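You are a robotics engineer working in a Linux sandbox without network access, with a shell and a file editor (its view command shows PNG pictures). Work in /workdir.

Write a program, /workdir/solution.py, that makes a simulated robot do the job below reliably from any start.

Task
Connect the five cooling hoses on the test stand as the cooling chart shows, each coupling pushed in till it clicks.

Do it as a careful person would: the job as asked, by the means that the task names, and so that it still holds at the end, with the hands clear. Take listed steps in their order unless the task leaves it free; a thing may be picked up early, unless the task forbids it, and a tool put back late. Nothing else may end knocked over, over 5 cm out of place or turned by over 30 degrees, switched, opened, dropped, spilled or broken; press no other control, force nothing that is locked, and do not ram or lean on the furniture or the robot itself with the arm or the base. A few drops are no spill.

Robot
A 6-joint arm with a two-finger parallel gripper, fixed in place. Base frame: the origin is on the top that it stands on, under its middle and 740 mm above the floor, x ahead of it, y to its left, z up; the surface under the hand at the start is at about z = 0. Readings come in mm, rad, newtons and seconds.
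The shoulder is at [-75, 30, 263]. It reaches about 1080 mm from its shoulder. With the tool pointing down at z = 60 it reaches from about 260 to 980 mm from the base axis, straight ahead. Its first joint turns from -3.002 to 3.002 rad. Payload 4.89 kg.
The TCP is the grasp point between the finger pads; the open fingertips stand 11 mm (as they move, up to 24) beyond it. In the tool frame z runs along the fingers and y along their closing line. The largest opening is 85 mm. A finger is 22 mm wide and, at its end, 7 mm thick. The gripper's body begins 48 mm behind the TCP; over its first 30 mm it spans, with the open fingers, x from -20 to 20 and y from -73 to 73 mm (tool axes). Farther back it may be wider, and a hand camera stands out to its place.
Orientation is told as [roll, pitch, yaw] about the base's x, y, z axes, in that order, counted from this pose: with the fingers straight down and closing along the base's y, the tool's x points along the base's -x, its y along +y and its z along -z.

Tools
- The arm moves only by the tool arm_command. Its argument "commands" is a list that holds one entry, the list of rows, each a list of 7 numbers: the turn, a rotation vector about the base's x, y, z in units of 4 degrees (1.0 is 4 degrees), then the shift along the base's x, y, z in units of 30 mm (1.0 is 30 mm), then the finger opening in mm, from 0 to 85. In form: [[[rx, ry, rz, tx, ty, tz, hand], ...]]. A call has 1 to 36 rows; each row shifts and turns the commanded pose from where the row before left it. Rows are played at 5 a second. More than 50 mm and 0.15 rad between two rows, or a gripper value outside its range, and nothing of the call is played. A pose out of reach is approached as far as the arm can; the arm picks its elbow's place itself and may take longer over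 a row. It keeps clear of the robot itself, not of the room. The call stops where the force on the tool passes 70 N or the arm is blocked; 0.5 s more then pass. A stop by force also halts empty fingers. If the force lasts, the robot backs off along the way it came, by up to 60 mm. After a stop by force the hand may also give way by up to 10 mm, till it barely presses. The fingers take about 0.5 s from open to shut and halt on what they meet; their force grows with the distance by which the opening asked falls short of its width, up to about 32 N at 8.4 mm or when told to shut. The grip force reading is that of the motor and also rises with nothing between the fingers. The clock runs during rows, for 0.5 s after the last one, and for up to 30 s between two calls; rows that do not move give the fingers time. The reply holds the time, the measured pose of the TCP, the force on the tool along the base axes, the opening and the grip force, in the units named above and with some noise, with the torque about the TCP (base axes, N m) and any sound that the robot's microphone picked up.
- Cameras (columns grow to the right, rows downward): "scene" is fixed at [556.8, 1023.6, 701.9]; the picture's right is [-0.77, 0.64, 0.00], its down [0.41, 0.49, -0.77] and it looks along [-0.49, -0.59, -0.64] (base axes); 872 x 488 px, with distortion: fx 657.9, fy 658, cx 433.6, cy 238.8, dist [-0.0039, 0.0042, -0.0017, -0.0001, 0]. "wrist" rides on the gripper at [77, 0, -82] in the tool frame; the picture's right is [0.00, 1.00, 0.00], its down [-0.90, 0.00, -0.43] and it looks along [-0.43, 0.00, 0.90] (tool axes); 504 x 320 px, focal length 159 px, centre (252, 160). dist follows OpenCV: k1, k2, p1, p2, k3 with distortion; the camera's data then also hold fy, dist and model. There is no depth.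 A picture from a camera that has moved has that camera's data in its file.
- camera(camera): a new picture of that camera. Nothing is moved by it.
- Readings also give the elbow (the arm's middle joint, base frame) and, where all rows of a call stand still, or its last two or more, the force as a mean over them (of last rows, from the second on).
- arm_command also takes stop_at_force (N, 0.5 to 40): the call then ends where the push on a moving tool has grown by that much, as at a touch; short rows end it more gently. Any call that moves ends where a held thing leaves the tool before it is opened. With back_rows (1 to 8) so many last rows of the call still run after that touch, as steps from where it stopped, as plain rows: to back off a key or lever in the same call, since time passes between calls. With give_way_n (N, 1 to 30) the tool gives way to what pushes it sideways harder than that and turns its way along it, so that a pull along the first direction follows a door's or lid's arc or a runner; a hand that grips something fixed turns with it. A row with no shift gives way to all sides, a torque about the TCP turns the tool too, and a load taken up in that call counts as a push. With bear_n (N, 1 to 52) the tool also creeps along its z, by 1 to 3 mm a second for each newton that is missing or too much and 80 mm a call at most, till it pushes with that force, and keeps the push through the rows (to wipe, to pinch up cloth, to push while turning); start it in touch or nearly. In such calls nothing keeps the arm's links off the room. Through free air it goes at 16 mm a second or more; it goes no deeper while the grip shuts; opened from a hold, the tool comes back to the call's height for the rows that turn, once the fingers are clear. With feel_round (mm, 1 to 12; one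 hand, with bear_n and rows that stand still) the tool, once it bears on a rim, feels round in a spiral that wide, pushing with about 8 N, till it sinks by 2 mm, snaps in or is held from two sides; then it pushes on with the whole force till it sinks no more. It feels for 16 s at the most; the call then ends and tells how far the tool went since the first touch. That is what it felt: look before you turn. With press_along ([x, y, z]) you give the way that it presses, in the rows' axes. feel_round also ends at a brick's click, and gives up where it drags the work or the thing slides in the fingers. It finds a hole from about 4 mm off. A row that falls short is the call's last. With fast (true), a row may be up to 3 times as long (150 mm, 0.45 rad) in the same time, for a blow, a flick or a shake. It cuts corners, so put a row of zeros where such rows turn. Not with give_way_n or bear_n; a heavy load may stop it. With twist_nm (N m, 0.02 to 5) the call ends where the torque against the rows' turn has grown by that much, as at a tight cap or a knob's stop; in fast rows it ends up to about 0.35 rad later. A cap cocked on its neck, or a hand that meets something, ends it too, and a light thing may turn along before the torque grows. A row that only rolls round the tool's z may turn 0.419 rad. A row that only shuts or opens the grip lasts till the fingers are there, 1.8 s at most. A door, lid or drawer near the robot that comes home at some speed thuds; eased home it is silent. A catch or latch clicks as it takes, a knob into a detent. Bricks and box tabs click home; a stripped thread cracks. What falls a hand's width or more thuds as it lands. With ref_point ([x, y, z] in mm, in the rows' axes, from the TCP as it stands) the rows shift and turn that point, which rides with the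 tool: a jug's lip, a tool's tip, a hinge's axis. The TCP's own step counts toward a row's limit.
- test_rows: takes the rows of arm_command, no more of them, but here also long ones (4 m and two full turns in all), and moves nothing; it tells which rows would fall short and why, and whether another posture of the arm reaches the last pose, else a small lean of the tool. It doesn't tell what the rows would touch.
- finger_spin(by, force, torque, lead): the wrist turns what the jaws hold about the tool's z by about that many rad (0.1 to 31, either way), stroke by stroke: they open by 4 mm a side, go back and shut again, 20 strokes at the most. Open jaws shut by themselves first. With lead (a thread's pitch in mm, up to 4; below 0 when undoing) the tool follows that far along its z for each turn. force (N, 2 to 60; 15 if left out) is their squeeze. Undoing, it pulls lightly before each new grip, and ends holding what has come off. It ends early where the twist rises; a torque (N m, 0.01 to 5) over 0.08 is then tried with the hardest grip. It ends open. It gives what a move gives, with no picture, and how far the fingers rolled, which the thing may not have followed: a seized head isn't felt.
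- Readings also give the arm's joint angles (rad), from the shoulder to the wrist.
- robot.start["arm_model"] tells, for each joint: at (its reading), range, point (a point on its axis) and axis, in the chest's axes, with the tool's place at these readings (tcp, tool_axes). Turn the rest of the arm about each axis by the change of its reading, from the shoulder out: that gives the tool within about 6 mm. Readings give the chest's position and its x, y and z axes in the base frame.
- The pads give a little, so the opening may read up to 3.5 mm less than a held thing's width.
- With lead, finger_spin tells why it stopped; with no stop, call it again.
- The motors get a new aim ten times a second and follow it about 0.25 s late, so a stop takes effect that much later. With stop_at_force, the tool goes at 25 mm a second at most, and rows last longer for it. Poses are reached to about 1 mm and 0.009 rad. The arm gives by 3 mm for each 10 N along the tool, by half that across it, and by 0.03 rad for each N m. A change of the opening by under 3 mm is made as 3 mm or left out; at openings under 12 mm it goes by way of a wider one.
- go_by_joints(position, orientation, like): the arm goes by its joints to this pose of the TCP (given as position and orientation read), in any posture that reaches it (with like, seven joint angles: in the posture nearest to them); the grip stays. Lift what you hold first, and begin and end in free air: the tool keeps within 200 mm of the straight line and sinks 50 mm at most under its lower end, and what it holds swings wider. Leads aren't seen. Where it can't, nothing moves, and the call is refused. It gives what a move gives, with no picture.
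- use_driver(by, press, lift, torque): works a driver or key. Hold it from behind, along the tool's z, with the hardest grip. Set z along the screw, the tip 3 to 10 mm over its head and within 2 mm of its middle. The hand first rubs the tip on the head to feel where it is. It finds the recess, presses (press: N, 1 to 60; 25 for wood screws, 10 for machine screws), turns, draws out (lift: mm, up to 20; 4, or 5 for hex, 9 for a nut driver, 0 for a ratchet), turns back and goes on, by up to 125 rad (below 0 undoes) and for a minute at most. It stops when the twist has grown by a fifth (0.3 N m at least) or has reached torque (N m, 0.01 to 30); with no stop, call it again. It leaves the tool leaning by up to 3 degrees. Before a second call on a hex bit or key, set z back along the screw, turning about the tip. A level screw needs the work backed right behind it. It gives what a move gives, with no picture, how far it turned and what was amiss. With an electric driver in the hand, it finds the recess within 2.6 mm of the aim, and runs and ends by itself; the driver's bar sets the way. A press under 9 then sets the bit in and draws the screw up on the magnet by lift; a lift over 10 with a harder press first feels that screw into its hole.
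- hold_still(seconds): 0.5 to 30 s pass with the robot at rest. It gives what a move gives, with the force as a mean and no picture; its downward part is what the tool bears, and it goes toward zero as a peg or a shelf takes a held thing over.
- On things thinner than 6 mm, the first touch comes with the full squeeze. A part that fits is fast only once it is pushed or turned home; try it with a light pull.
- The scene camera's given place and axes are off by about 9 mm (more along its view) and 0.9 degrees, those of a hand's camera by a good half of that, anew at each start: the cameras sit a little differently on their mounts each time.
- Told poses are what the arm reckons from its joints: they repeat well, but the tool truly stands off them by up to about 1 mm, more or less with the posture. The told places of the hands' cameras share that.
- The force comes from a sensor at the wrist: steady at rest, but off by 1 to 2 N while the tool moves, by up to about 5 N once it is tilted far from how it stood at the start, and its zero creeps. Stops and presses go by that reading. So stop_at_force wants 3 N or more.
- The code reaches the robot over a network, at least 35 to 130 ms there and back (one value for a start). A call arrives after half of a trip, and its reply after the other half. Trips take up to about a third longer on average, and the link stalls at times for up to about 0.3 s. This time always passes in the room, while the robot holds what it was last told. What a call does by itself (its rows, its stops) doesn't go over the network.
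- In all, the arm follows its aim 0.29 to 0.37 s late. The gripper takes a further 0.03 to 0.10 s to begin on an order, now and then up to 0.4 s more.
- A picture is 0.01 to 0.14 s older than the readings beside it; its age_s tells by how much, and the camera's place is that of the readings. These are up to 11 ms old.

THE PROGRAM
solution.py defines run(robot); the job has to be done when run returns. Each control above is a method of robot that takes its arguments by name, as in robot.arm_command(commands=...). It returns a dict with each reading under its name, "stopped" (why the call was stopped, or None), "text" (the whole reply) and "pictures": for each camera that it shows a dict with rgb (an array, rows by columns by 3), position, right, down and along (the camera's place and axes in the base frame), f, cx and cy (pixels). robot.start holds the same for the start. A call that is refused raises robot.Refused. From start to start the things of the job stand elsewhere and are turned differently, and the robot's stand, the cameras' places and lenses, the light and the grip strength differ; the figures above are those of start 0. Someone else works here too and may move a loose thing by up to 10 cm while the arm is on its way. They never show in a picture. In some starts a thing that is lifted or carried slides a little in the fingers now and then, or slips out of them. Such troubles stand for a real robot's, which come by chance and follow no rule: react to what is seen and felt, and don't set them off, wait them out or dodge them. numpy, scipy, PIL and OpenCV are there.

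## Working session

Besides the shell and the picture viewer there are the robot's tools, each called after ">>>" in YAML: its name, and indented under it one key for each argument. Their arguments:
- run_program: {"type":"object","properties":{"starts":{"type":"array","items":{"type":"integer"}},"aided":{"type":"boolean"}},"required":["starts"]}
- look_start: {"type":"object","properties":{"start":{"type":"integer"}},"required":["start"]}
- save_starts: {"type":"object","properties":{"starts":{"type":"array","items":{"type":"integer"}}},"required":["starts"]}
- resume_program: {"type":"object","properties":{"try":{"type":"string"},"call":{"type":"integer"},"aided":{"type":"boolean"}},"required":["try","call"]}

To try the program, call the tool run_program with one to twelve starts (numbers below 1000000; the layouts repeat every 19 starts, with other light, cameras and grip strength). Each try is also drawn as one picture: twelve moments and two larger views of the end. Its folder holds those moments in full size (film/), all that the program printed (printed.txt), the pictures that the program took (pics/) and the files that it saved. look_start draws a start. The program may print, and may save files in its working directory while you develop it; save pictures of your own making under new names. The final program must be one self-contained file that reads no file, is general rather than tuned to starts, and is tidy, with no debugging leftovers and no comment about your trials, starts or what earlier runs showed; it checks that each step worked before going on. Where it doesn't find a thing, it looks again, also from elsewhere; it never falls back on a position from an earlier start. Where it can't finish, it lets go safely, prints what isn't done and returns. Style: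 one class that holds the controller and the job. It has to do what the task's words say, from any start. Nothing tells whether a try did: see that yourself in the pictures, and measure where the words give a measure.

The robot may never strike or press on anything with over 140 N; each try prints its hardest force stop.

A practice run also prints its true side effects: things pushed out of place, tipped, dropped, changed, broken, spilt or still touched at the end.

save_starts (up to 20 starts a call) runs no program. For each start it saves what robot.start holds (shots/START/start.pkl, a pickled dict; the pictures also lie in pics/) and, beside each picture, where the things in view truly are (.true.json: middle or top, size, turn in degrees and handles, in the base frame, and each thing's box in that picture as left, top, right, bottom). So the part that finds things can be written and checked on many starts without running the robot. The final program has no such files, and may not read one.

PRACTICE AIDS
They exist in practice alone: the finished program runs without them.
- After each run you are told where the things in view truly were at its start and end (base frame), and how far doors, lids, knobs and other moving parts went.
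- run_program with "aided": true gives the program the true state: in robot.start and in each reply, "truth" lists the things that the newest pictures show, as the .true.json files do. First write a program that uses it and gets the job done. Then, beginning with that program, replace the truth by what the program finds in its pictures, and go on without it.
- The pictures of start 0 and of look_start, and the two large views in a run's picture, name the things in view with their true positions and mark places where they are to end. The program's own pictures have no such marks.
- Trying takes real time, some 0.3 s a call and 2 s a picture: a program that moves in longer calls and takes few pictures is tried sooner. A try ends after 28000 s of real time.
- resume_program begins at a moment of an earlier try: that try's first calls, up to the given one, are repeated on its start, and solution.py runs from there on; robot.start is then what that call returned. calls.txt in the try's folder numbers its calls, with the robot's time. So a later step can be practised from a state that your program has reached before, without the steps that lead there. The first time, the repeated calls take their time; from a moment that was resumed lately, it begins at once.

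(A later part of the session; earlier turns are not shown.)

```bash
cd /workdir; cat src/30_find.py
```

```text
    # ---------------------------------------------------------------- finding hoses and couplings

    def balance_white(self, views):
        """Takes the hand camera's colour cast from the white labels on the stand."""
        spots = self.world(lattice(np.add.outer(PORT_S, np.arange(-14, 15, 7)).ravel(), [-29.5, -19.5], [45]))
        rgb = np.vstack([self.sample(view, view.rgb * view.free[..., None], spots) for view in views])
        rgb = rgb[(rgb.max(1) < 250) & (rgb.min(1) > 20)]
        if len(rgb) > 20:
            rgb = rgb[rgb.min(1) >= np.percentile(rgb.min(1), 60)]
            self.balance = np.median(rgb[:, 1:2] / rgb, axis=0).astype(np.float32)

    def find_edge(self, views):
        """Finds the bench's front edge, where its warm tone gives way to the floor."""
        across = np.arange(-70.0, -330.0, -2.0)
        spots = self.world(lattice(across, np.arange(0, 420, 10), [0])[:, [1, 0, 2]]).reshape(len(across), -1, 3)
        floor, seen = np.zeros((2, len(across)))
        for view in views:
            rgb, free = self.sample(view, view.rgb * self.balance, spots), self.sample(view, view.free, spots) > 0.99
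            floor += (free & (rgb[..., 2] > 0.97 * rgb[..., 1])).sum(1)
            seen += free.sum(1)
        beyond = np.cumsum(((2 * floor - seen) / np.maximum(seen, 10))[::-1])[::-1]
        self.edge = across[np.argmax(beyond)] if beyond.max() > 3 else BENCH[2]

    @staticmethod
    def box_depth(origin, rays, box):
        """The depth at which each ray enters a box; infinite where it misses."""
        rays = np.where(np.abs(rays) < 1e-6, 1e-6, rays)
        low, high = [(np.float32(box[k::2] - origin)) / rays for k in (0, 1)]
        enter, leave = np.minimum(low, high), np.maximum(low, high)
        enter = np.maximum(np.maximum(enter[..., 0], enter[..., 1]), enter[..., 2])
        leave = np.minimum(np.minimum(leave[..., 0], leave[..., 1]), leave[..., 2])
        return np.where((enter < leave) & (enter > 0), enter, np.inf)

    def backdrop(self, view):
        """How far each pixel sees, whether it would show the bare bench, and whether it would show a block."""
        columns, rows = np.meshgrid(*[np.arange(size) for size in view.free.shape[::-1]])
        pixels = (np.dstack([columns, rows]) - view.centre) / view.focal
        view.rays = np.float32(np.dstack([pixels, np.ones_like(rows)]) @ view.rotation.T)
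        origin, rays = self.on_stand(view.position), view.rays @ np.float32(self.stand.rotation)
        parts = [self.box_depth(origin, rays, box) for box in STAND_BOXES]
        fixed = parts + [self.box_depth(view.position, view.rays, box) for box in MOUNT_BOXES]
        fixed += [self.box_depth(origin, rays, (PORT_S[k] - 7, PORT_S[k] + 7, -7, 7, 45, 68)) for k in self.plugged]
        if self.chart is not None:
            frame = self.chart_axes(self.chart)
            eye = (view.position - (*self.chart[:2], 4)) @ frame
            fixed.append(self.box_depth(eye, view.rays @ np.float32(frame), CHART_BOX))
        depth = np.min(fixed, axis=0)
        bench = np.isfinite(self.box_depth(origin, rays, (*BENCH[:2], self.edge, BENCH[3], -1, 0))) & np.isinf(depth)
        blocks = np.isfinite(np.min([parts[k] for k in WARM_PARTS], axis=0))
        charted = np.isfinite(fixed[-1]) & (self.chart is not None)
        grow = np.ones((5, 5), np.uint8)
        return (np.float32(np.minimum(depth, 5000)), cv2.erode(np.float32(bench), grow),
                cv2.dilate(np.float32(blocks), grow), cv2.dilate(np.float32(charted), grow))

    def classify(self, view):
        """Works out how much each pixel looks like each hose and like brass, and where the backdrop does too."""
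        if view.maps is not None:
            return
        view.depth, bench, blocks, charted = self.backdrop(view)
        rgb = cv2.GaussianBlur(view.rgb * np.float32(self.balance), (0, 0), 0.6)
        total = rgb.sum(2) + 15
        redness, warmth = (rgb[..., 0] - rgb[..., 1]) / total, (rgb[..., 1] - rgb[..., 2]) / total
        bare = (bench * view.free > 0) & (warmth > 0.02) & (warmth < 0.11)
        level, tint = (np.median(total[bare]), np.median(warmth[bare])) if bare.sum() > 500 else (380, 0.06)
        light = total / level
        warm = ramp(warmth - 0.6 * np.maximum(redness - 0.1, 0), 0.10, 0.17) * ramp(redness, -0.10, -0.05)
        maps = {"blue": ramp(-warmth - 0.5 * redness, 0.10, 0.22),
                "yellow": warm * ramp(warmth - redness + 0.1 * np.clip(light - 0.9, 0, 0.5), 0.135, 0.185),
                "green": ramp(-redness, 0.05, 0.17) * ramp(warmth, 0.03, 0.08),
                "white": (ramp(tint - warmth + 0.02 * np.clip(light - 1, 0, 1), 0.022, 0.045) * ramp(light, 0.7, 1.0)
                          * ramp(warmth, -0.05, -0.03) * ramp(-np.abs(redness), -0.08, -0.05)),
                "red": ramp(redness - 2 * np.abs(warmth), 0.04, 0.20)}
        maps["white"] *= 1 - cv2.dilate(maps["blue"], np.ones((5, 5)))
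        brass = warm * ramp(redness - warmth - 0.04 * np.minimum(light - 1, 0), -0.225, -0.175)
        view.maps = np.float32(np.dstack([maps[colour] for colour in COLOURS] + [brass]))
        view.glare = np.float32(ramp(light, 1.35, 1.6))
        vague = {"white": 1 - bench, "yellow": np.maximum(blocks, charted), "red": np.maximum(blocks / 2, charted)}
        view.vague = np.dstack([vague.get(colour, charted) for colour in COLOURS] + [vague["yellow"]])

    def carve(self, views, points):
        """For each point and colour, how well all the pictures agree that there is something of that colour."""
        votes, weights, witnesses = np.zeros((3, len(points), BRASS + 1), np.float32)
        for view in views:
            self.classify(view)
            depth = (points - view.position) @ view.rotation[:, 2]
            free, limit = self.sample(view, np.dstack([view.free, view.depth]), points).T
            seen = np.flatnonzero((free > 0.99) & (depth < limit + 3) & (depth > 60))
            if len(seen):
                maps, vague = self.sample(view, view.maps, points[seen]), self.sample(view, view.vague, points[seen])
                covered = (maps * (1 - vague)).max(1, keepdims=True) * (1 - maps)
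                weight = (1 - 0.7 * vague * maps) * (1 - 0.7 * covered)
                votes[seen] += weight * np.log(0.95 * maps + 0.05)
                weights[seen] += weight
                witnesses[seen] += maps * (1 - vague)
        return np.exp(votes / np.maximum(weights, 1e-3)) * ramp(weights, 0.3, 0.6), witnesses

    def hull(self, views, box=BENCH):
        """Carves a grid over a box of the stand frame."""
        ranges = [np.arange(low, high, VOXEL) + VOXEL / 2 for low, high in zip(box[::2], box[1::2])]
        points = np.float32(self.world(lattice(*ranges)))
        shape = tuple(len(values) for values in ranges)
        agree, witnesses = np.zeros((2, len(points), BRASS + 1), np.float32)
        hinted = np.zeros(len(points), np.float32)
        for view in views:
            self.classify(view)
            hinted += self.sample(view, view.maps.max(2) * view.free, points)
        chosen = np.flatnonzero(hinted > 1.0)
        agree[chosen], witnesses[chosen] = self.carve(views, points[chosen])
        return Record(points=points.reshape(shape + (3,)), agree=agree.reshape(shape + (-1,)),
                      sure=(agree * ramp(witnesses, 0.9, 1.5)).reshape(shape + (-1,)))

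    def patch(self, view, colour, centre, axis):
        """The pixels round a coupling: their rays, what they show and how far they may be trusted."""
        self.classify(view)
        channel = COLOURS.index(colour)
        middle, depth = self.project(view, centre + 9 * axis)
        if depth < 60:
            return None
        size = np.linalg.norm(centre + 9 * axis - view.position) / depth * 46 * view.focal / depth
        window = tuple(slice(max(int(at - size), 0), max(int(at + size), 0)) for at in middle[::-1])
        rays, blur = unit(view.rays[window].reshape(-1, 3)), 1.2 * depth / view.focal
        near = np.max(self.cover(view.position, rays, centre, axis, blur, grow=5.0), axis=0) > 0.5
        near &= view.free[window].ravel() > 0.99
        hidden = near & (view.depth[window].ravel() < depth - 8)
        near &= ~hidden
        if near.sum() < max(30, 3 * hidden.sum()):
            return None
        maps, vague, glare = view.maps[window], view.vague[window], view.glare[window]
        own, pale = maps[..., channel], [COLOURS.index(name) for name in ("yellow", "white") if name != colour]
        metal = np.maximum(maps[..., BRASS] * (1 - own), (maps * (1 - vague))[..., pale].max(2) * glare)
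        body = ndimage.grey_closing(np.minimum(own + metal, 1), 4)
        foreign = np.delete(maps * (1 - vague), [channel, BRASS], axis=2).max(2)
        doubt = np.maximum(own * vague[..., channel], metal * vague[..., BRASS])
        shine = glare * (own if colour in ("white", "yellow") else 0)
        layers = {"own": own, "metal": body - own if colour != "yellow" else metal, "body": body, "shine": shine,
                  "doubt": doubt, "trust": 1 - 0.8 * foreign * (1 - maps[..., BRASS])}
        return Record(origin=view.position, rays=rays[near], blur=blur,
                      **{name: layer.ravel()[near] for name, layer in layers.items()})

    @staticmethod
    def cover(origin, rays, centre, axis, blur, grow=0.0):
        """How much of each ray's pixel the hose's stub, the sleeve, the nut and the stem each fill."""
        offset = origin - centre
        cosine = rays @ axis
        sine = np.sqrt(np.maximum(1 - cosine ** 2, 1e-3))
        miss = np.abs(rays @ np.cross(axis, offset)) / sine
        along = offset @ axis + cosine * (cosine * (offset @ axis) - rays @ offset) / sine ** 2
        shares = []
        for start, end, radius in (STUB, SLEEVE, NUT, STEM):
            slack = np.sqrt(np.maximum((radius + grow) ** 2 - miss ** 2, 0)) * np.abs(cosine)
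            start -= 10 * (start == STUB[0] and not grow)
            inside = np.minimum(along - start, end + 2.5 * grow * (end == STEM[1]) + grow - along) * sine + slack
            shares.append(ramp(radius + grow - miss, -blur, blur) * ramp(inside, -blur, blur))
        return shares

    def compare(self, patch, centre, axis):
        """What a coupling would show against what the patch shows: (drawn, seen, weight) for plastic, brass, both."""
        stub, sleeve, nut, stem = self.cover(patch.origin, patch.rays, centre, axis, patch.blur)
        plastic, metal = np.minimum(stub + sleeve, 1), np.minimum(nut + stem, 1)
        body = np.maximum(np.maximum(stub, stem), np.minimum(sleeve + nut, 1))
        plastic = plastic if (patch.origin - centre) @ axis < NUT[0] else body - metal
        plastic = np.clip(plastic, 0, body)
        metal = body - plastic
        weight = patch.trust * (1 - 0.85 * patch.doubt * (1 - body)) * (1 - 0.5 * patch.shine * metal)
        return np.array([[plastic, metal, body], [patch.own, patch.metal, patch.body], [weight, weight / 2, weight]])

    @staticmethod
    def descend(misses, count, steps=7):
        """Least squares from zero for values in mm, by damped Gauss-Newton steps of limited length."""
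        values = np.zeros(count)
        now = misses(values)
        for _ in range(steps):
            slopes = np.array([(misses(values + step) - now) / 0.3 for step in np.eye(count) * 0.3])
            step = -np.linalg.solve(slopes @ slopes.T + 0.02 * np.eye(count), slopes @ now)
            tries = [values + step * min(share, 3 / max(np.abs(step).max(), 1e-6)) for share in (0.4, 1.0, 2.0)]
            results = [misses(trial) for trial in tries]
            best = int(np.argmin([result @ result for result in results]))
            if results[best] @ results[best] > 0.999 * (now @ now):
                break
            values, now = tries[best], results[best]
        return values

    def overlap(self, patches, centre, axis):
        """From 0 to 1: how well a coupling's plastic, its brass and its outline all match the patches."""
        drawn, seen, weight = np.concatenate([self.compare(patch, centre, axis) for patch in patches], axis=2)
        shared = (weight * np.minimum(drawn, seen)).sum(1)
        scores = shared / np.maximum((weight * np.maximum(drawn, seen)).sum(1), 20)
        scores[1] = shared[1] / max((weight[1] * drawn[1]).sum(), 20)
        return float(np.prod(scores) ** (2 / 3))

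    @staticmethod
    def clearances(centre, axis):
        """How high the sleeve's end, the nut's end and the tip of a coupling are over the bench."""
        level = np.hypot(axis[0], axis[1])
        return centre[2] + axis[2] * np.array([SLEEVE[0], NUT[1], STEM[1] - 3.5]) - (7.5 * level, 7.5 * level, 3.5)

    def fit_coupling(self, views, colour, centre, axis, rounds=2):
        """Fits a coupling's place and direction to the pictures that show it best."""
        def placed(values):
            return centre + values[:3] - 6 * frame @ values[3:] / 20, unit(axis + frame @ values[3:] / 20)

        def misses(values):
            drawn, seen, weight = np.concatenate([self.compare(patch, *placed(values)) for patch in patches], axis=2)
            sunk = np.minimum(self.clearances(*placed(values)), 0)
            return np.concatenate([((drawn - seen) * weight).ravel(), 3 * sunk])

        score = 0.0
        for _ in range(rounds):
            patches = [self.patch(view, colour, centre, axis) for view in views]
            patches = sorted(filter(None, patches), key=lambda patch: patch.blur)[:4]
            if len(patches) < 2:
                return Record(colour=colour, centre=centre, axis=axis, score=0.0)
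            frame = axes(axis, np.cross(axis, (0.3, 0.2, 1)))[:, :2]
            centre, axis = placed(self.descend(misses, 5))
            score = self.overlap(patches, centre, axis)
            if score < 0.2:
                break
        return Record(colour=colour, centre=centre, axis=axis, score=score)

    def guesses(self, hull, colour):
        """Likely (centre, axis) of couplings in a hull: a thick piece of the colour with brass ahead of it."""
        channel = COLOURS.index(colour)
        own, brass = [ndimage.gaussian_filter((hull.agree[..., k] + hull.sure[..., k]) / 2, 0.9, mode="constant")
                      for k in (channel, BRASS)]
        rank = own * ndimage.maximum_filter(brass, 9) * (ndimage.maximum_filter(
            np.maximum(hull.sure[..., channel], hull.sure[..., BRASS]), 9) > 0.6)
        cells = np.argwhere(rank > 0.04)
        cells = cells[np.argsort(-rank[tuple(cells.T)])[:3000]]
        count = np.arange(300) + 0.5
        ways = heading(count * 2.39996, np.arcsin(count / 150 - 1))

        def along(volume, distance):
            spots = cells[:, None] + ways * distance / VOXEL
            return ndimage.map_coordinates(volume, spots.reshape(-1, 3).T, order=1).reshape(spots.shape[:2])

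        if not len(cells):
            return []
        fits = (own[tuple(cells.T)][:, None] * along(brass, 16) * (along(brass, 27) + 0.1) * (along(own, -16) + 0.05)
                * (1.05 - along(own, 17)))
        centres, found = np.float64(hull.points[tuple(cells.T)]), []
        while fits.max() > 0.002 and len(found) < 7:
            cell, way = np.unravel_index(np.argmax(fits), fits.shape)
            found.append((centres[cell], self.stand.rotation @ ways[way]))
            fits[np.ix_(np.linalg.norm(centres - centres[cell], axis=1) < 20, ways @ ways[way] > -0.2)] = 0
        return found

    def buried(self, end):
        """Whether a supposed coupling would lie inside the stand or the chart."""
        spots = end.centre + np.outer([-4, 6, 16], end.axis)
        solids = [(self.on_stand(spots), box) for box in STAND_BOXES]
        if self.chart is not None:
            solids.append(((spots - (*self.chart[:2], 4)) @ self.chart_axes(self.chart), CHART_BOX))
        return any(np.linalg.norm(points - np.clip(points, box[::2], box[1::2]), axis=1).min() < 3
                   for points, box in solids)

    def couplings(self, views, hull, colours):
        """The loose couplings of these hoses that the pictures show, the surest first."""
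        taken = [self.port(number) + UP * height for number in self.plugged for height in (7, SEATED)]
        found = [self.fit_coupling(views, colour, centre, axis) for colour in colours
                 for centre, axis in self.guesses(hull, colour)
                 if all(np.linalg.norm(centre - spot) > 14 for spot in taken)]
        kept = []
        for end in sorted(found, key=lambda end: -end.score):
            spots = [end.centre, end.centre + 16 * end.axis]
            rivals = [other for other in kept if other.colour == end.colour]
            if (end.score > 0.33 and not self.buried(end) and len(rivals) < max(len(self.open_ports(end.colour)), 1)
                    and all(np.linalg.norm(end.centre - other.centre) > 45 for other in rivals)
                    and not (taken and spatial.distance.cdist(spots, taken).min() < 12)):
                kept.append(end)
                taken += spots
        return kept

    @staticmethod
    def hose_line(hull, colour):
        """Points along the middle of a hose, as far as the hull shows it."""
        sure = hull.sure[..., COLOURS.index(colour)]
        labels, _ = ndimage.label(ndimage.binary_dilation(sure > 0.45), np.ones((3, 3, 3)))
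        sizes = np.bincount(labels[sure > 0.45], minlength=labels.max() + 1)
        chosen = (sure > 0.45) & (sizes[labels] >= 14)
        points, weights = np.float64(hull.points[chosen]), sure[chosen] ** 3
        if not len(points):
            return points
        tree = spatial.cKDTree(points)
        for _ in range(2):
            points = np.array([np.average(tree.data[near], axis=0, weights=weights[near])
                               for near in tree.query_ball_point(points, 9.5)])
        return points[np.unique(np.round(points / 2.5), axis=0, return_index=True)[1]]

    def traced(self, colour, points):
        """Of the points that look like a hose, the run that joins its couplings, or that hangs on its one coupling."""
        anchors = ([end.centre - 12 * end.axis for end in self.ends if end.colour == colour]
                   + [self.port(number) + UP * (SEATED + 12) for number in self.plugged if self.plugged[number] == colour])
        if not anchors or not len(points):
            return points
        points = np.vstack(anchors[:2] + [points])
        hops = spatial.distance.cdist(points, points)
        if len(anchors) == 1:
            labels = sparse.csgraph.connected_components(hops < 16)[1]
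            return points[labels == labels[0]]
        before = sparse.csgraph.dijkstra(hops ** 2 + 9, indices=0, return_predecessors=True)[1]
        run, at = [], 1
        while at:
            hop = hops[at, before[at]]
            run.append(np.linspace(points[at], points[before[at]], int(hop / 3) + 2)[:-1 if hop < 60 else 1])
            at = before[at]
        return np.vstack(run)

    def map_hoses(self, views, colours, box=BENCH):
        """Notes where the hoses run inside a box, and where the loose couplings of some of them are."""
        def inside(points):
            local = self.on_stand(points)
            return ((local > box[::2]) & (local < box[1::2])).all(-1)

        hull = self.hull(views, box)
        found = self.couplings(views, hull, colours)
        self.ends = found + [end for end in self.ends if end.colour not in colours and self.open_ports(end.colour)]
        for colour, points in self.lines.items():
            self.lines[colour] = self.traced(colour, np.vstack([points[~inside(points)], self.hose_line(hull, colour)]))
        return found

    def burden(self, colour):
        """How many other loose hoses lie on top of this one."""
        def between_couplings(name):
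            points = self.lines[name]
            for end in self.ends:
                points = points[np.linalg.norm(points - end.centre, axis=1) > 20]
            return points

        own, count = between_couplings(colour), 0
        for other in COLOURS:
            points = between_couplings(other)
            if other != colour and len(self.open_ports(other)) == 2 and len(own) and len(points):
                distance = spatial.distance.cdist(own[:, :2], points[:, :2])
                if distance.min() < 9:
                    near = distance < distance.min() + 14
                    count += points[near.any(0), 2].mean() > own[near.any(1), 2].mean() + 2
        return count
```

```bash
cd /workdir; cat src/40_hand.py
```

```text
    # ---------------------------------------------------------------- taking a coupling

    @staticmethod
    def holding(grip, centre, axis, side):
        """The tool pose at which the held coupling has this centre and axis, with the hand on the given side of it."""
        rotation = axes(axis, side) @ axes(grip.axis, np.cross(grip.axis, (0, 1, 0))).T
        return centre - rotation @ grip.centre, rotation

    def grasp_poses(self, end):
        """Ways to have a sleeve between the pads, just behind the nut, with the fingertips clear of the bench."""
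        shut = self.hand_boxes(15.0)
        frame = axes(end.axis, UP + 0.3 * self.front() * abs(end.axis[2]))
        for roll in np.radians([0] + [sign * k for k in (4, 8, 13, 20, *range(30, 181, 15)) for sign in (1, -1)]):
            side = frame @ heading(roll)
            for slant in np.radians([86, 80, 74, 66, 58]):
                axis = np.array([-np.sin(slant), 0, np.cos(slant)])
                for depth in (8.0, 6.0, 4.5, 3.2, 2.2, 1.2, 0.3):
                    grip = Record(colour=end.colour, axis=axis, centre=np.array([-11, 0, 23.7 - depth]) - 7.5 * axis)
                    pose = self.holding(grip, end.centre, end.axis, side)
                    heights = self.heights(pose, shut)
                    if heights[0] > 0.9 and heights[1:].min() > 2 and heights[4:].min() > 12:
                        yield Record(grip=grip, pose=pose, side=side, slant=slant, depth=depth)
                        break

    def plan_grasp(self, end, near=None, loose=None):
        """The roomiest good grasp of a coupling, or None. With `near`, only grasps much like that one count."""
        solids = within(self.solids(), end.centre, 420)
        loose = within(self.loose_things(end) if loose is None else loose, end.centre, 300)
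        upright = turn(unit(np.cross(end.axis, -UP)) * np.arccos(np.clip(-end.axis[2], -1, 1)))
        options = []
        for grasp in self.grasp_poses(end):
            if near is not None and np.linalg.norm(turn_between(near.pose[1], grasp.pose[1])) > 0.3:
                continue
            twist = np.arccos(np.clip(upright @ grasp.side @ self.front(), -1, 1))
            flaws = (1.2 * max(3.2 - grasp.depth, 0) + 6 * abs(grasp.slant - 1.35) + 1.5 * twist * (end.axis[2] < -0.5)
                     + 3 * abs(grasp.pose[1][2, 1]))
            options.append((flaws, grasp))
        best = None
        for flaws, grasp in sorted(options, key=lambda option: option[0]):
            if (best is not None and flaws > best.cost) or self.solve(grasp.pose) is None:
                continue
            for opening, offset in ((32, 0), (26, 0), (26, 2.5), (26, -2.5), (22, 0), (32, 5.5), (32, -5.5)):
                pose = shifted(grasp.pose, offset * grasp.pose[1][:, 1])
                boxes, way = self.hand_boxes(opening), [backed_off(pose, back) for back in (0, 12, 30, 60)]
                swept = boxes.copy()
                swept[0, 2] = 0
                room = min(self.gap(step, boxes, solids) for step in way)
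                if room < 1.0 or self.heights(pose, boxes).min() < 0.6:
                    continue
                play = min(self.gap(step, swept, loose) for step in way)
                cost = (flaws + max(5 - room, 0) + 1.2 * max(3 - play, 0)
                        + 0.5 * max(7 - (opening - 17) / 2 + abs(offset), 0) + 0.15 * abs(offset))
                if (best is None or cost < best.cost) and self.passable(way[::3], 0.5, 0.0, solids, opening):
                    best = Record(**{**vars(grasp), "pose": pose}, opening=opening, cost=cost, end=end)
        return best

    @staticmethod
    def settled(centre, axis, toward):
        """Corrects a fit: a low coupling lies flat on the bench; of any other the tip seems too far from the viewer."""
        middle = centre + 13 * axis
        if middle[2] < 9 and abs(axis[2]) < 0.15:
            middle[2], axis = 7.2, unit(axis * (1, 1, 0))
        else:
            axis = unit(axis + 0.05 * toward)
        return middle - 13 * axis, axis

    def look_closely(self, grasp):
        """Measures the coupling afresh, from aside and from just before the grasp, and returns the grasp to make."""
        end = grasp.end
        self.opening = float(grasp.opening)
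        ready = next((pose for pose in (backed_off(grasp.pose, back) for back in (55, 75, 100, 130, 170))
                      if self.passable([pose], obstacles=self.obstacles(end))), None)
        if ready is None:
            raise Setback(f"no room for the hand before the {end.colour} coupling")
        self.opening = 45.0
        views = []
        for swing in ((0.55, 0, 0), (-0.55, 0, 0), (0, 0.5, 0), (0, -0.5, 0), (0.35, 0, 0), (-0.35, 0, 0)):
            spin = turn(ready[1] @ swing)
            aside = backed_off((end.centre + spin @ (ready[0] - end.centre), spin @ ready[1]), 10)
            if len(views) < 2 and self.travel(aside):
                views.append(self.snap())
        self.opening = float(grasp.opening)
        if not self.travel(ready, end):
            raise Setback(f"no clear way to the {end.colour} coupling")
        views.append(self.snap())
        seen = self.fit_coupling(views, end.colour, end.centre, end.axis, rounds=3)
        last = self.patch(views[-1], end.colour, seen.centre, seen.axis)
        self.dbg('close', seen, last and self.overlap([last], seen.centre, seen.axis))  #DBG
        if seen.score < 0.3 or last is None or self.overlap([last], seen.centre, seen.axis) < 0.2:
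            raise Setback(f"the {end.colour} coupling is not where it was seen")
        end.centre, end.axis = self.settled(seen.centre, seen.axis, -ready[1][:, 2])
        better = self.plan_grasp(end, grasp)
        if better is None:
            raise Setback(f"no room to take the {end.colour} coupling")
        return better

    def take(self, grasp):
        """Closes the fingers on a coupling."""
        colour = grasp.grip.colour
        self.opening = float(grasp.opening)
        self.move([backed_off(grasp.pose, 45), backed_off(grasp.pose, 24)])
        short = self.feel(grasp.pose, 3.0, 6)
        if short > 2.0:
            self.play([backed_off(grasp.pose, 55)])
            raise Setback(f"the fingers met something {short:.0f} mm before the {colour} coupling")
        self.set_opening(0)
        self.held, self.way_back = grasp.grip, []
        self.dbg('taken', grasp.cost, grasp.opening, np.degrees(grasp.slant), grasp.depth, self.width, short)  #DBG
        self.lines[colour] = np.zeros((0, 3))
        self.ends = [end for end in self.ends if end.colour != colour]
        if not 13.0 < self.width < (15.4 if self.setbacks[colour] < 4 else 18.3):
            raise Setback(f"the fingers did not close on the {colour} coupling alone")

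    def let_go(self):
        """Opens the fingers a little and draws them straight back."""
        self.held = None
        self.set_opening(max(self.width + 11, 26))
        clear = backed_off(self.aim, 30)
        self.play(self.line(self.aim, clear, step=10.0) + self.line(clear, backed_off(clear, 45), step=25.0))

    def put_down(self):
        """Brings what is held back to the bench and lets go of it there."""
        if self.way_back and self.width > 2.5:
            self.play(self.way_back)
        self.let_go()

    # ---------------------------------------------------------------- pushing a coupling into the open

    def shoves(self, end):
        """Ways to move a coupling over the bench: its shift, and where fingertips may bear as (point, their height)."""
        across = unit(np.cross(UP, end.axis))
        heights = [max(end.centre[2] + offset, 2.5) for offset in (-4.5, -1, 1.5, 2.7, 3.8)]
        tube = self.lines[end.colour]
        reach = np.linalg.norm(tube - end.centre, axis=1)
        tube = [tube[np.argmin(np.abs(reach - far))] for far in (35, 55, 80) if (np.abs(reach - far) < 4).any()]
        for way in (across, -across):
            flank = [(end.centre + along * end.axis - NUT[2] * way, height) for height in heights for along in (3, 12)]
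            spots = flank[:4] + [(point - HOSE_RADIUS * way, max(min(point[2], end.centre[2]) - 6, 1.5)) for point in tube] + flank[4:]
            for distance in (22, 32, 48, 68):
                yield distance * way, spots
        for distance in (30, 55, 90, 140):
            yield distance * np.cross(across, UP), [(end.centre + SLEEVE[0] * end.axis, height) for height in heights[3:]]

    def fingertip_poses(self, point, height, way):
        """Poses with the shut fingertips at this height, just short of a point that they are to push along `way`."""
        corners, sideways = lattice([-11, 11], [-7, 7], [23.7]), np.cross(UP, way)
        leans = sorted(lattice([0.15, 0, 0.35, -0.25, 0.6], [0, 0.25, -0.25, 0.5, -0.5]), key=lambda k: abs(k - (0.1, 0)).sum())
        for (back, aside), x in ((lean, x) for lean in leans for x in (way, -way, sideways, -sideways)):
            rotation = axes(-UP - np.tan(back) * way + np.tan(aside) * sideways, x)
            tips = corners @ rotation.T
            leading = tips[np.argsort(tips @ way)[2:]]
            if leading[:, 2].min() - tips[:, 2].min() < 3.5:
                edge = leading.mean(0)
                for standoff in (2.5, 5.0):
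                    yield (point - edge - standoff * way) * (1, 1, 0) + (height - tips[:, 2].min()) * UP, rotation

    def plan_push(self, end):
        """How the shut fingertips can push a hemmed-in coupling to where it is easy to take, or None."""
        solids, others = within(self.solids(), end.centre, 500), self.loose_things(end, whole=True)
        things = np.vstack([within(self.obstacles(end), end.centre, 250), coupling_balls(end.centre, end.axis)])
        self.opening = 0.0
        boxes, options, failures = self.hand_boxes(0.0), [], 0
        for shift, spots in self.shoves(end):
            moved = Record(colour=end.colour, centre=end.centre + shift, axis=end.axis)
            track = np.linspace(end.centre + shift / 3, moved.centre, 8) + 8 * end.axis
            if spatial.distance.cdist(track, solids[:, :3]).min() > 7 and self.on_stand(moved.centre)[1] > self.edge + 30:
                grasp = self.plan_grasp(moved, loose=others)
                if grasp is not None:
                    lengthwise = abs(unit(shift) @ end.axis)
                    options.append((grasp.cost + np.linalg.norm(shift) / 40 + lengthwise, shift, spots))
        for cost, shift, spots in sorted(options, key=lambda option: option[0]):
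            for before in (pose for spot in spots for pose in self.fingertip_poses(*spot, unit(shift))):
                if self.gap(before, boxes, things) < 0.6 or self.gap(backed_off(before, 10), boxes, things) < 0.6:
                    continue
                after = shifted(before, shift + 3 * unit(shift))
                steps = self.polyline([backed_off(before, 70), before, after, backed_off(after, 70)], step=15.0)
                if self.passable(steps, 0.6, 1.0, solids) and self.reachable(steps, later=True):
                    for ready in (backed_off(before, back) for back in (70, 110, 160)):
                        if self.route(ready, end) is not None:
                            return Record(cost=cost, ready=ready, before=before, after=after)
                    failures += 1
                    if failures % 3 == 0:
                        break
        return None

    def push_aside(self, end, push):
        before, after, self.opening = push.before, push.after, 0.0
        if not self.travel(push.ready, end):
            raise Setback(f"no clear way to push the {end.colour} coupling")
        self.move([backed_off(before, 22)])
        short = self.feel(before, 2.5, 5)
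        if short < 3:
            self.feel(backed_off(after, short + 0.5 * (short > 0)), 4.0, 14)
        self.dbg('pushed', end.colour, short, self.position - after[0], pic=True)  #DBG
        self.play([backed_off(shifted(self.aim, -2 * unit(after[0] - before[0])), 15), backed_off(self.aim, 70)])

    # ---------------------------------------------------------------- bringing it to its port

    def carry(self, poses):
        """Moves with a coupling in the fingers, and fails if it is lost on the way."""
        stopped = self.play(poses)
        self.way_back = self.came[::-1] + self.way_back
        if self.width < 12.5:
            raise Setback(f"the {self.held.colour} coupling slipped out of the fingers")
        if stopped:
            raise Setback(f"carrying ended early ({stopped})")

    def eased(self, grip, poses, step=24.0):
        """The way through these poses with a gentle start and stop, so that a hanging hose hardly swings."""
        fine = [poses[0]] + self.polyline(poses, step=step / 12, angle=0.1 / 12, about=grip.centre)
        count = int(np.ceil(len(fine) / 12 * 1.3)) + 2
        pace = np.cumsum(np.minimum(np.sin(np.pi * (np.arange(count) + 0.5) / count) * 2.2, 1))
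        return [fine[int(round(share))] for share in pace / pace[-1] * (len(fine) - 1)]

    def over_port(self, grip, number, side, height, before=0.0):
        """The pose with the held coupling upright and its tip this high over a port, or that far in front of it."""
        centre = self.port(number) + UP * (STEM[1] + height) + before * self.front()
        return self.holding(grip, centre, -UP, side)

    def side_for(self, grip, number, way):
        """From which side the hand can plug into a port, or None; it leans away from where the hose runs (way: +-1)."""
        solids, boxes = self.solids(), self.hand_boxes(27)
        for yaw in sorted(np.arange(-48, 49, 8), key=lambda yaw: abs(yaw + 7 * way)):
            side = turn(UP * np.radians(yaw)) @ self.front()
            poses = [self.over_port(grip, number, side, *place) for place in ((45, 75), (8, 0), (-17, 0))]
            poses.append(backed_off(poses[-1], 75))
            if (min(self.gap(pose, boxes, solids) for pose in poses) > 2 and self.passable(poses, 2.0, 15.0, solids)
                    and self.reachable(poses, later=True)):
                return side
        return None

    def landings(self, colour, number, way, others):
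        """Clear spots in front of the stand, toward a hose's other port, on which to stand its free end; best first."""
        spots = lattice(PORT_S[number] + way * np.arange(70, 200, 8), np.arange(-175, -95, 6), [0])
        span = np.hypot(spots[:, 0] - PORT_S[number], spots[:, 1])
        things = np.vstack([others, self.mount])
        room = spatial.distance.cdist(self.world(spots)[:, :2], things[:, :2]) - things[:, 3]
        mount = room[:, -len(self.mount):].min(1)
        merit = (np.minimum(room.min(1), 22) - np.abs(span - 0.25 * HOSE_LENGTH[colour] - 100) / 2.5
                 - np.abs(spots[:, 1] + 125) / 5 - np.maximum(self.edge + 60 - spots[:, 1], 0)
                 - np.maximum(110 - mount, 0) / 2)
        for _ in range(3):
            best = spots[np.argmax(merit)]
            merit[np.linalg.norm(spots - best, axis=1) < 30] = -np.inf
            yield self.world(best)

    def crossings(self, start, goal, others):
        """Ways from start to goal for the tip of a hanging hose, as (height, waypoints), the best first."""
        things = np.vstack([balls(self.world(box_skin((-36, 454, -40, 50, 0, 62), 20)), 0), self.arches(), others])
        (s0, t0, _), (s1, t1, _) = self.on_stand(start), self.on_stand(goal)
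        options = []
        for points in [[(s0, t0), (s1, t1)]] + [[(s0, t0), (s, t0), (s, t1), (s1, t1)] for s in range(60, 480, 40)]:
            points = self.world(np.column_stack([points, np.zeros(len(points))]))
            track = np.vstack([np.linspace(a, b, 20) for a, b in zip(points, points[1:])])
            near = spatial.distance.cdist(things[:, :2], track[:, :2]).min(1) < 40 + things[:, 3]
            height = (things[near, 2] + things[near, 3]).max(initial=0) + 25
            options.append((height + 0.15 * np.linalg.norm(np.diff(points, axis=0), axis=1).sum(), height, points))
        return [option[1:] for option in sorted(options, key=lambda option: option[0])]

    def hanging(self, grip, spot, along, side, height):
        """The pose at which the held hose hangs over toward `along`, with its free tip this high over a spot."""
        lean = turn(np.cross(UP, along) * HANG_LEAN)
        centre = spot - HANG_OUT * along + UP * (HOSE_LENGTH[grip.colour] - HANG_SHORT + height)
        return self.holding(grip, centre, -lean @ UP, lean @ side)

    def plan_first_end(self, grasp):
        """How to lift a hose clear, stand its free end on the bench in front and bring the held end before its port."""
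        end, grip = grasp.end, grasp.grip
        way = 1 if end.axis @ self.stand.rotation[:, 0] < 0 else -1
        number, along = self.circuit[end.colour][way < 0], way * self.stand.rotation[:, 0]
        side = self.side_for(grip, number, way)
        if side is None:
            return None
        far = next((other.centre for other in self.ends if other.colour == end.colour and other is not end),
                   end.centre - HOSE_LENGTH[end.colour] * end.axis)
        lifted = shifted(grasp.pose, 40 * unit(UP + grasp.side))
        lift, before = self.eased(grip, [grasp.pose, lifted], 14.0), self.over_port(grip, number, side, 45, 75)
        solids, others = self.solids(), self.loose_things(end, whole=True)
        obstacles = np.vstack([solids, others, self.arches()])
        for spot in self.landings(end.colour, number, way, others):
            crossings = self.crossings((end.centre + far) / 2, spot, others)[:5]
            for aside in (turn(UP * spin) @ side for spin in (0, 0.45, -0.45, 0.8, -0.8)):
                landed = self.hanging(grip, spot, along, aside, -15)
                if not self.passable(self.polyline([raised_to(landed, landed[0][2] + 40), landed, before]), 4.0, 15.0, solids):
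                    continue
                for (height, track), upright in ((option, upright) for option in crossings for upright in (0, 150, 250)):
                    hung = [self.hanging(grip, point, along, aside, height) for point in track]
                    if not self.passable(hung[:1], 4.0, 15.0, obstacles):
                        continue
                    over = self.eased(grip, [lifted, raised_to(lifted, upright)] + hung)
                    down = self.eased(grip, [hung[-1], landed, before], 16.0)
                    high = [pose for pose in over if pose[0][2] > lifted[0][2] + 60]
                    if (self.passable(over + down, 4.0, 15.0, solids) and self.passable(high, 0.0, 15.0, obstacles)
                            and self.reachable(lift + over + down, later=True)):
                        return Record(number=number, side=side, legs=(lift, over + hung[-1:] * 5, down), spot=spot)
        return None

    def plan_second_end(self, grasp):
        """How to carry a hose's free end along the front of the stand to its port."""
        end, grip = grasp.end, grasp.grip
        number = self.open_ports(end.colour)[0]
        side = self.side_for(grip, number, 1 if number == self.circuit[end.colour][0] else -1)
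        if side is None:
            return None
        lifted = shifted(grasp.pose, UP * max(30, (70 if self.on_stand(end.centre)[1] < -45 else 130) - end.centre[2]))
        lift, before = self.eased(grip, [grasp.pose, lifted], 14.0), self.over_port(grip, number, side, 25, 75)
        for obstacles in (np.vstack([self.solids(), self.arches(end)]), self.solids()):
            for height in (0, 130, 170, 210):
                over = self.eased(grip, [lifted, raised_to(lifted, height), raised_to(before, height), before], 20.0)
                if self.passable(over, 3.0, 10.0, obstacles) and self.reachable(lift + over, later=True):
                    return Record(number=number, side=side, legs=(lift, over), spot=end.centre * (1, 1, 0))
        return None

    def plan_carry(self, grasp):
        """The port for a coupling that is taken this way, and the way there; None if there is none."""
        opening, self.opening = self.opening, 0.0
        plan = (self.plan_first_end if len(self.open_ports(grasp.end.colour)) == 2 else self.plan_second_end)(grasp)
        self.opening = opening
        return plan

    def bring(self, plan):
        self.free_end[self.held.colour] = plan.spot
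        for leg in plan.legs:
            self.carry(leg)

    def plan_laying(self):
        """A way to hang the held hose free and lay it along a clear strip in front of the stand, or None."""
        grip, length = self.held, HOSE_LENGTH[self.held.colour]
        others, solids = np.vstack([self.loose_things(), self.mount]), self.solids()
        others[:, 2] = 0
        options = []
        for s, t, way in lattice(np.arange(0, 461, 20), np.arange(self.edge + 45, -94, 10), [1, -1]):
            if 0 <= s + way * length <= 460:
                near, far = self.world([[s, t, 0], [s + way * length, t, 0]])
                rooms = [min(clearance(balls([spot], 0), others), 35) for spot in (near, far)]
                options.append((abs(t + 130) / 8 - rooms[0] - rooms[1] / 2, near, unit(far - near)))
        for _, spot, along in sorted(options, key=lambda option: option[0])[:20]:
            flat = self.holding(grip, spot + 28 * UP, -along, UP)
            high = shifted(flat, (length - 130) * along + length * UP)
            up = self.eased(grip, [self.aim, raised_to(self.aim, 0.7 * length), high])
            poses = up + [high] * 5 + self.eased(grip, [high, raised_to(flat, 90), flat], 16.0)
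            if self.passable(poses, 4.0, 10.0, solids) and self.reachable(poses):
                return poses
        return None

    # ---------------------------------------------------------------- plugging it in

    def tip(self, pose):
        return pose[0] + pose[1] @ (self.held.centre + STEM[1] * self.held.axis)

    def depth_in(self, number):
        """How far the held coupling's tip is below the mouth of a port, if it has not moved in the fingers."""
        return self.port(number)[2] - self.tip((self.position, self.rotation))[2]

    @staticmethod
    def rocked(pose, pivot, side, angle):
        """A pose turned about a pivot so that what is above the pivot comes toward the hand's side."""
        spin = turn(np.cross(UP, side) * angle)
        return pivot + spin @ (pose[0] - pivot), spin @ pose[1]

    def poke(self, number, side, above):
        """Lowers the tip from a pose over a port and, if it meets the bore, pushes it in; tells whether it met it.

        Each step gives way to what pushes sideways. Where the coupling binds, it is rocked while the push is kept up.
        """
        self.carry([above] * 3)
        idle, self.heard = self.force, ""
        self.feel(shifted(above, UP * (self.depth_in(number) - 8)), 1.5, 7)
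        touch, rocks, tilt = self.depth_in(number), list(ROCKS), 0
        log = []  #DBG
        for step in range(24):
            push = self.force - idle
            depth = self.depth_in(number)
            if "snap" in self.heard or (push[2] > 25 and not rocks) or self.width < 12.5:
                break
            if depth > (21 if push[2] > 4 else 15):
                break
            if step > 0 and push[2] > 11 and depth < min(touch + 1.0, 7.5):
                self.dbg('rim', touch, log)  #DBG
                return False
            goal = shifted(self.aim, 0.1 * push * (1, 1, 0) - UP * np.interp(push[2], (20, 25, 34), (2, 0.8, 0)))
            if push[2] > 23 and rocks:
                angle = rocks.pop(0) - tilt
                turned = self.rocked(goal, self.tip(goal) + 4 * UP, side, np.radians(angle))
                if self.passable([turned], 0.0, 5.0, self.solids()):
                    goal, tilt = turned, tilt + angle
            self.play([goal])
            log.append('%.1f/%.0f' % (self.depth_in(number), self.force[2] - idle[2]) + ('r%d' % tilt if tilt else ''))  #DBG
        self.dbg('in', touch, ' '.join(log), self.force - idle, self.heard, self.width)  #DBG
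        self.play([shifted(self.aim, (self.force - idle) * (0.1, 0.1, 0.18))])
        return True

    def plug(self, number, side):
        """Feels for a port's bore, pushes the held coupling in till it clicks, and lets go."""
        grip, height, jams = self.held, 14.0, 0
        before, way_back, hover = self.aim, self.way_back, self.over_port(grip, number, side, height)
        self.carry(self.eased(grip, [self.aim, self.over_port(grip, number, side, 20, 30), hover], 14.0))
        self.dbg('hover', self.snap() and self.tip(self.aim) + 22 * UP, self.width)  #DBG
        for away, sideways in POKES:
            above = shifted(self.over_port(grip, number, side, height), sideways * np.cross(UP, side) - away * side)
            if not self.poke(number, side, self.rocked(above, self.tip(above), side, 0.012 * away)):
                height = 4 - self.depth_in(number)
            elif "snap" in self.heard:
                self.plugged[number] = grip.colour
                self.let_go()
                return
            else:
                jams += 1
            rise = self.port(number)[2] + height - self.tip(self.aim)[2]
            self.play(self.line(self.aim, shifted(self.aim, UP * rise), step=6.0))
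            if jams == 2:
                break
        self.carry([hover, before])
        self.way_back = (len(self.open_ports(grip.colour)) == 2 and self.plan_laying()) or way_back
        raise Setback(f"the {grip.colour} coupling did not click into {PORT_NAMES[number]}")
```

```bash
cd /workdir; cat src/90_job.py; cat dev/wrap.py; cat dev/odd.py; ls runs | tail; ls dev
```

```text
    # ---------------------------------------------------------------- the job

    def open_ports(self, colour):
        return [number for number in self.circuit[colour] if number not in self.plugged]

    def glances(self):
        """Pictures in which to look for the stand: those of the start, then new ones with the hand raised and turned."""
        yield self.snap("scene")
        yield self.snap()
        start = self.aim
        for spin in (0.0, 1.3, -1.3, 2.4, -2.4):
            poses = self.line(self.aim, (raised_to(start, 370)[0], turn(UP * spin) @ start[1]))
            if self.reachable(poses):
                self.move(poses + poses[-1:])
                yield self.snap("scene")
                yield self.snap()

    def get_bearings(self):
        """Finds the stand and the chart, calibrates the hand camera on the ports and reads the chart."""
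        self.opening = WIDE
        scene = next((view for view in self.glances() if self.spot_stand(view)), None)
        if scene is None:
            raise Setback("did not find the stand")
        if self.spot_chart(scene) and self.shoulder_room(self.chart) < 25:
            self.make_room()
        for view in self.look_round([(209, 20, 0, 45, 400, 80)]):
            self.spot_stand(view)
            self.spot_chart(view)
        views = self.look_round([(s, 0, azimuth, elevation, 180, PORT_Z) for s, azimuth, elevation in (
            (330, -45, 60), (330, 0, 80), (90, 0, 80), (90, 45, 60), (150, 80, 80), (330, 80, 80))])
        if not self.calibrate(views):
            raise Setback("did not make out the ports")
        self.balance_white(views)
        if not any(self.spot_chart(view) and self.read_chart(view) for view in self.chart_views()):
            raise Setback("could not read the chart")
        self.dbg('bearings', self.stand.origin, self.stand.top, self.chart, self.circuit)  #DBG

    def survey(self, colours):
        """Pictures the bench and finds the loose couplings of these hoses; after setbacks, from more places."""
        retry = int(max(self.setbacks[colour] for colour in colours))
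        behind = retry or any(not len(self.lines[colour]) or (self.on_stand(self.lines[colour])[:, 1] > -30).any()
                              for colour in colours)
        places = [(330, -130, 0, 75, 250), (90, -130, 0, 75, 250), (130, -110, -15, 45, 280), (300, -110, 15, 45, 280)]
        if behind:
            self.find_chart()
            places += [(330, 100, 0, 80, 270), (90, 100, 0, 80, 270), (210, 100, 0, 108, 260)]
        if retry > 1:
            veer = (25, -25, 50, -50)[retry % 4]
            places += [(s, t, veer, 65, 240) for s, t in ((0, -110), (210, -110), (460, -110), (460, 100), (210, 100))]
        views = self.look_round(places)
        self.find_edge(views)
        self.ends = []
        return self.map_hoses(views, colours)

    def choose(self, ends):
        """The best next move: (end, grasp, None) to take a coupling, or (end, None, push) to push one into the open."""
        def handicap(end):
            behind = any(other.colour == end.colour and self.on_stand(other.centre)[1] > 0 for other in ends)
            failures = sum(np.linalg.norm(end.centre - spot) < 15 for spot in self.tried)
            return (20 * self.burden(end.colour) - 12 * behind + 4 * (end.colour == "white")
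                    + 20 * max(0.5 - end.score, 0) + 5 * failures)

        best, hemmed_in = (np.inf, None), []
        for extra, end in sorted(((handicap(end), end) for end in ends), key=lambda option: option[0]):
            if extra < best[0]:
                grasp = self.plan_grasp(end)
                if grasp is not None and extra + grasp.cost < best[0] and self.plan_carry(grasp) is not None:
                    best = (extra + grasp.cost, (end, grasp, None))
                roomy = grasp is not None and grasp.cost < 5
                hemmed_in.append((extra + 5 + 6 * self.setbacks[end.colour] + 15 * roomy, end))
        for extra, end in sorted(hemmed_in, key=lambda option: option[0]):
            push = self.plan_push(end) if extra + 2 < best[0] else None
            if push is not None and extra + push.cost < best[0]:
                best = (extra + push.cost, (end, None, push))
        self.dbg('ends', ' '.join('%s%.2f@%d,%d,%d' % (e.colour[0], e.score, *self.on_stand(e.centre)) for e in ends), best[0], best[1] and (best[1][0].colour, self.on_stand(best[1][0].centre).round(), 'push' if best[1][2] else 'grasp'))  #DBG
        if best[1] is None:
            raise Setback("found no coupling that can be taken")
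        return best[1]

    def plug_one(self, ends):
        """Takes the handiest of these couplings and plugs it in, or first pushes one into the open."""
        end, grasp, push = self.choose(ends)
        self.working_on = [end.colour]
        self.tried.append(end.centre)
        if push is not None:
            self.setbacks[end.colour] += 0.4
            self.push_aside(end, push)
            return
        grasp = self.look_closely(grasp)
        plan = self.plan_carry(grasp)
        if plan is None:
            raise Setback(f"no clear way to carry the {end.colour} hose")
        self.take(grasp)
        self.bring(plan)
        self.plug(plan.number, plan.side)

    def find_free_end(self, colour):
        """Looks for the free end of a hose whose other end is home, first where it was left."""
        s, t, _ = self.on_stand(self.free_end[colour])
        views = self.look_round([(s, t, *direction, 230, 30) for direction in ((-30, 40), (0, 65), (30, 40))])
        ends = self.map_hoses(views, [colour], (s - 200, s + 200, BENCH[2], max(t + 100, -20), 0, 200))
        ends = ends or self.survey([colour])
        if ends:
            self.free_end[colour] = ends[0].centre * (1, 1, 0)
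        return ends

    def looks_plugged(self, views, number):
        """Whether the pictures show a sleeve of the right colour seated on a port."""
        colour, centre = self.plugged[number], self.port(number) + UP * SEATED
        shown = []
        for view in views:
            self.classify(view)
            spots = centre + np.outer([-6, -2, 2], UP) + 7 * unit((view.position - centre) * (1, 1, 0))
            if self.sample(view, view.free, spots).min() > 0.99:
                shown.append(self.sample(view, view.maps, spots)[:, COLOURS.index(colour)].mean())
        self.dbg('  seated', number, colour, np.array(shown)) if max(shown, default=0) < 0.7 else 0  #DBG
        return max(shown, default=0) > 0.3

    def inspect(self):
        """Looks at all ports, and reopens the job where a port looks empty and its coupling is found lying loose."""
        views = self.look_round([(s, 0, 0, elevation, 260, 60) for s, elevation in ((80, 35), (210, 45), (340, 35))])
        for number in [number for number in self.plugged if not self.looks_plugged(views, number)]:
            for end in self.survey([self.plugged[number]]):
                self.free_end[self.plugged.pop(number)] = end.centre * (1, 1, 0)
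                return False
        return True

    def step(self):
        """Does the next part of the job; tells whether there is more to do."""
        if not self.circuit:
            self.working_on = list(COLOURS)
            self.get_bearings()
            self.setbacks = dict.fromkeys(COLOURS, 0)
        waiting = [colour for colour in COLOURS if self.open_ports(colour) and self.setbacks[colour] < PATIENCE]
        begun = [colour for colour in waiting if len(self.open_ports(colour)) == 1]
        self.working_on = begun[:1] or waiting or list(COLOURS)
        if begun:
            self.plug_one(self.find_free_end(begun[0]))
        elif waiting:
            self.plug_one(self.survey(waiting))
        elif self.inspect():
            self.put_chart_back()
            return False
        return True

    def work(self):
        while min(self.setbacks.values()) < PATIENCE:
            try:
                if not self.step():
                    break
            except Setback as setback:
                print("Setback:", setback)
                self.dbg('SETBACK', setback, pic=True)  #DBG
                for colour in self.working_on:
                    self.setbacks[colour] += 1
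                if self.held is not None:
                    self.put_down()
        missing = [name for number, name in enumerate(PORT_NAMES) if number not in self.plugged]
        print("Not connected: " + ", ".join(missing) if missing else "All five hoses are connected.")


def run(robot):
    HoseJob(robot).work()


_run = run
class _Spy:
    def __init__(s, robot):
        s._r = robot; s.start = robot.start; s.Refused = robot.Refused; s.log = [dict(robot.start, _call='start')]; s.truth = robot.start.get('truth'); s.n = 0; s.lines = []
        s.last = robot.start
    def __getattr__(s, name):
        def call(**k):
            s.n += 1
            o = getattr(s._r, name)(**k)
            if 'position' in o: s.last = o
            s.log.append(dict(o, _call=name, _args=k, _n=s.n, _last={q: s.last[q] for q in ('position', 'orientation', 'width', 'time', 'joint angles', 'force', 'text')}))
            for l in o['text'].splitlines():
                if 'leant' in l or 'out of reach, app' in l or 'thud' in l or (l.startswith('stopped') and 'as much as was asked' not in l): s.lines.append(f'[{s.n}] !! ' + l[:160])
            if o.get('truth') is not None: s.truth = o['truth']
            return o
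        return call
def _dbg(self, tag, *a, pic=False):
    r = self.robot
    if not hasattr(r, 'n'):
        print(tag, *a); return
    if pic: r.camera(camera='scene'); r.log[-1]['_tag'] = tag
    tr = ''
    T = lambda col: [t for t in (r.truth or []) if t['name'] == col + ' coupling']
    def nearest(col, p):
        c = T(col)
        return min(c, key=lambda t: np.linalg.norm(t['centre'] - p)) if c else None
    if tag == 'close':
        e = a[0]; t = nearest(e.colour, e.centre + 13.5 * e.axis)
        a = (e.colour, e.score, a[1], 'tilt %.0f' % np.degrees(np.arccos(abs(e.axis[2]))))
        if t: tr = 'err', ((t['centre'] - e.centre - 13.5 * e.axis) @ self.stand.rotation).round(1), t['tilt']
    if tag == 'hover':
        t = nearest(self.held.colour, a[0])
        if t: tr = 'err', ((t['centre'] - a[0]) @ self.stand.rotation).round(1), t['tilt']
        a = a[1:]
    if tag == 'hang':
        tr = [self.on_stand(t['centre']).round() for t in T(self.held.colour)]
    f = lambda x: round(float(x), 2) if isinstance(x, (float, np.floating)) else x
    line = ' '.join(map(str, (f"[{r.n}|{r.last['time']:.0f}]", tag, *map(f, a), tr))).replace('array', '').replace('np.float64', '')
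    r.lines.append(line)
HoseJob.dbg = _dbg
def run(robot):
    import pickle
    np.set_printoptions(precision=2, suppress=True, linewidth=200)
    spy = _Spy(robot)
    try:
        _run(spy)
    finally:
        open('dbg.txt', 'w').write('\n'.join(spy.lines) + '\n')
        pickle.dump(spy.log, open('log.pkl', 'wb'))
import sys,glob,re
run=int(sys.argv[1]); sel=sys.argv[2:]
for d in sorted(glob.glob('/workdir/runs/%03d_start*'%run),key=lambda d:int(d.split('start')[1])):
    st=d.split('start')[1]
    if sel and st not in sel: continue
    try: D=open(d+'/dbg.txt').read().splitlines()
    except FileNotFoundError: print('==',st,'no dbg'); continue
    print('==',st,'layout',int(st)%19,'rims',sum(' rim ' in l for l in D),'pushes',sum(' pushed ' in l for l in D))
    prev=None
    for l in D:
        tag=l.split()[1]; show=tag in ('SETBACK','!!','room','chart','seated','FAULT')
        if tag=='hover':
            m=re.search(r'\[ *(-?[\d.]+) *, *(-?[\d.]+) *, *(-?[\d.]+) *\]\), (\d+)',l); show=bool(m) and (int(m[4])>4 or max(abs(float(m[k])) for k in (1,2,3))>3.2)
        if tag=='in': show='snap' not in l or re.search(r'r-?\d',l)
        if tag=='taken': show=float(l.split()[2])>8 or float(l.split()[6])>14.9
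        if tag=='close': show=float(l.split()[4])<0.3 if l.split()[4]!='None' else True
        if show and l[l.index(']'):]!=prev: print('  ',l[:190]); prev=l[l.index(']'):]
012_start22
012_start23
012_start24
012_start28
012_start30
012_start31
012_start32
012_start33
012_start34
012_start36
A.pkl
base.py
c1.py
c2.py
c3.py
c4.py
c5.pkl
c5.py
c6.pkl
c6.py
c7.py
cache_0.pkl
cache_1.pkl
cache_10.pkl
cache_11.pkl
cache_12.pkl
cache_13.pkl
cache_14.pkl
cache_15.pkl
cache_16.pkl
cache_17.pkl
cache_18.pkl
cache_2.pkl
cache_3.pkl
cache_4.pkl
cache_6.pkl
cache_7.pkl
cache_8.pkl
cache_9.pkl
cal0.py
cols.pkl
core.py
d1.py
d2.py
d3.py
d4.py
d5.py
d6.py
d7.py
d8.py
d9.py
ed.py
fake.py
fake2.py
h1.py
hovers.pkl
j1.py
j2.py
j3.py
m1.py
m2.py
m3.py
mk.py
odd.py
off.py
p1.py
p2.py
p3.py
p4.py
q1.py
q2.py
q3.py
r14.py
rp.py
src_v1
src_v2
src_v3
surv.pkl
t1.py
u.py
viz.py
why.py
wrap.py
```

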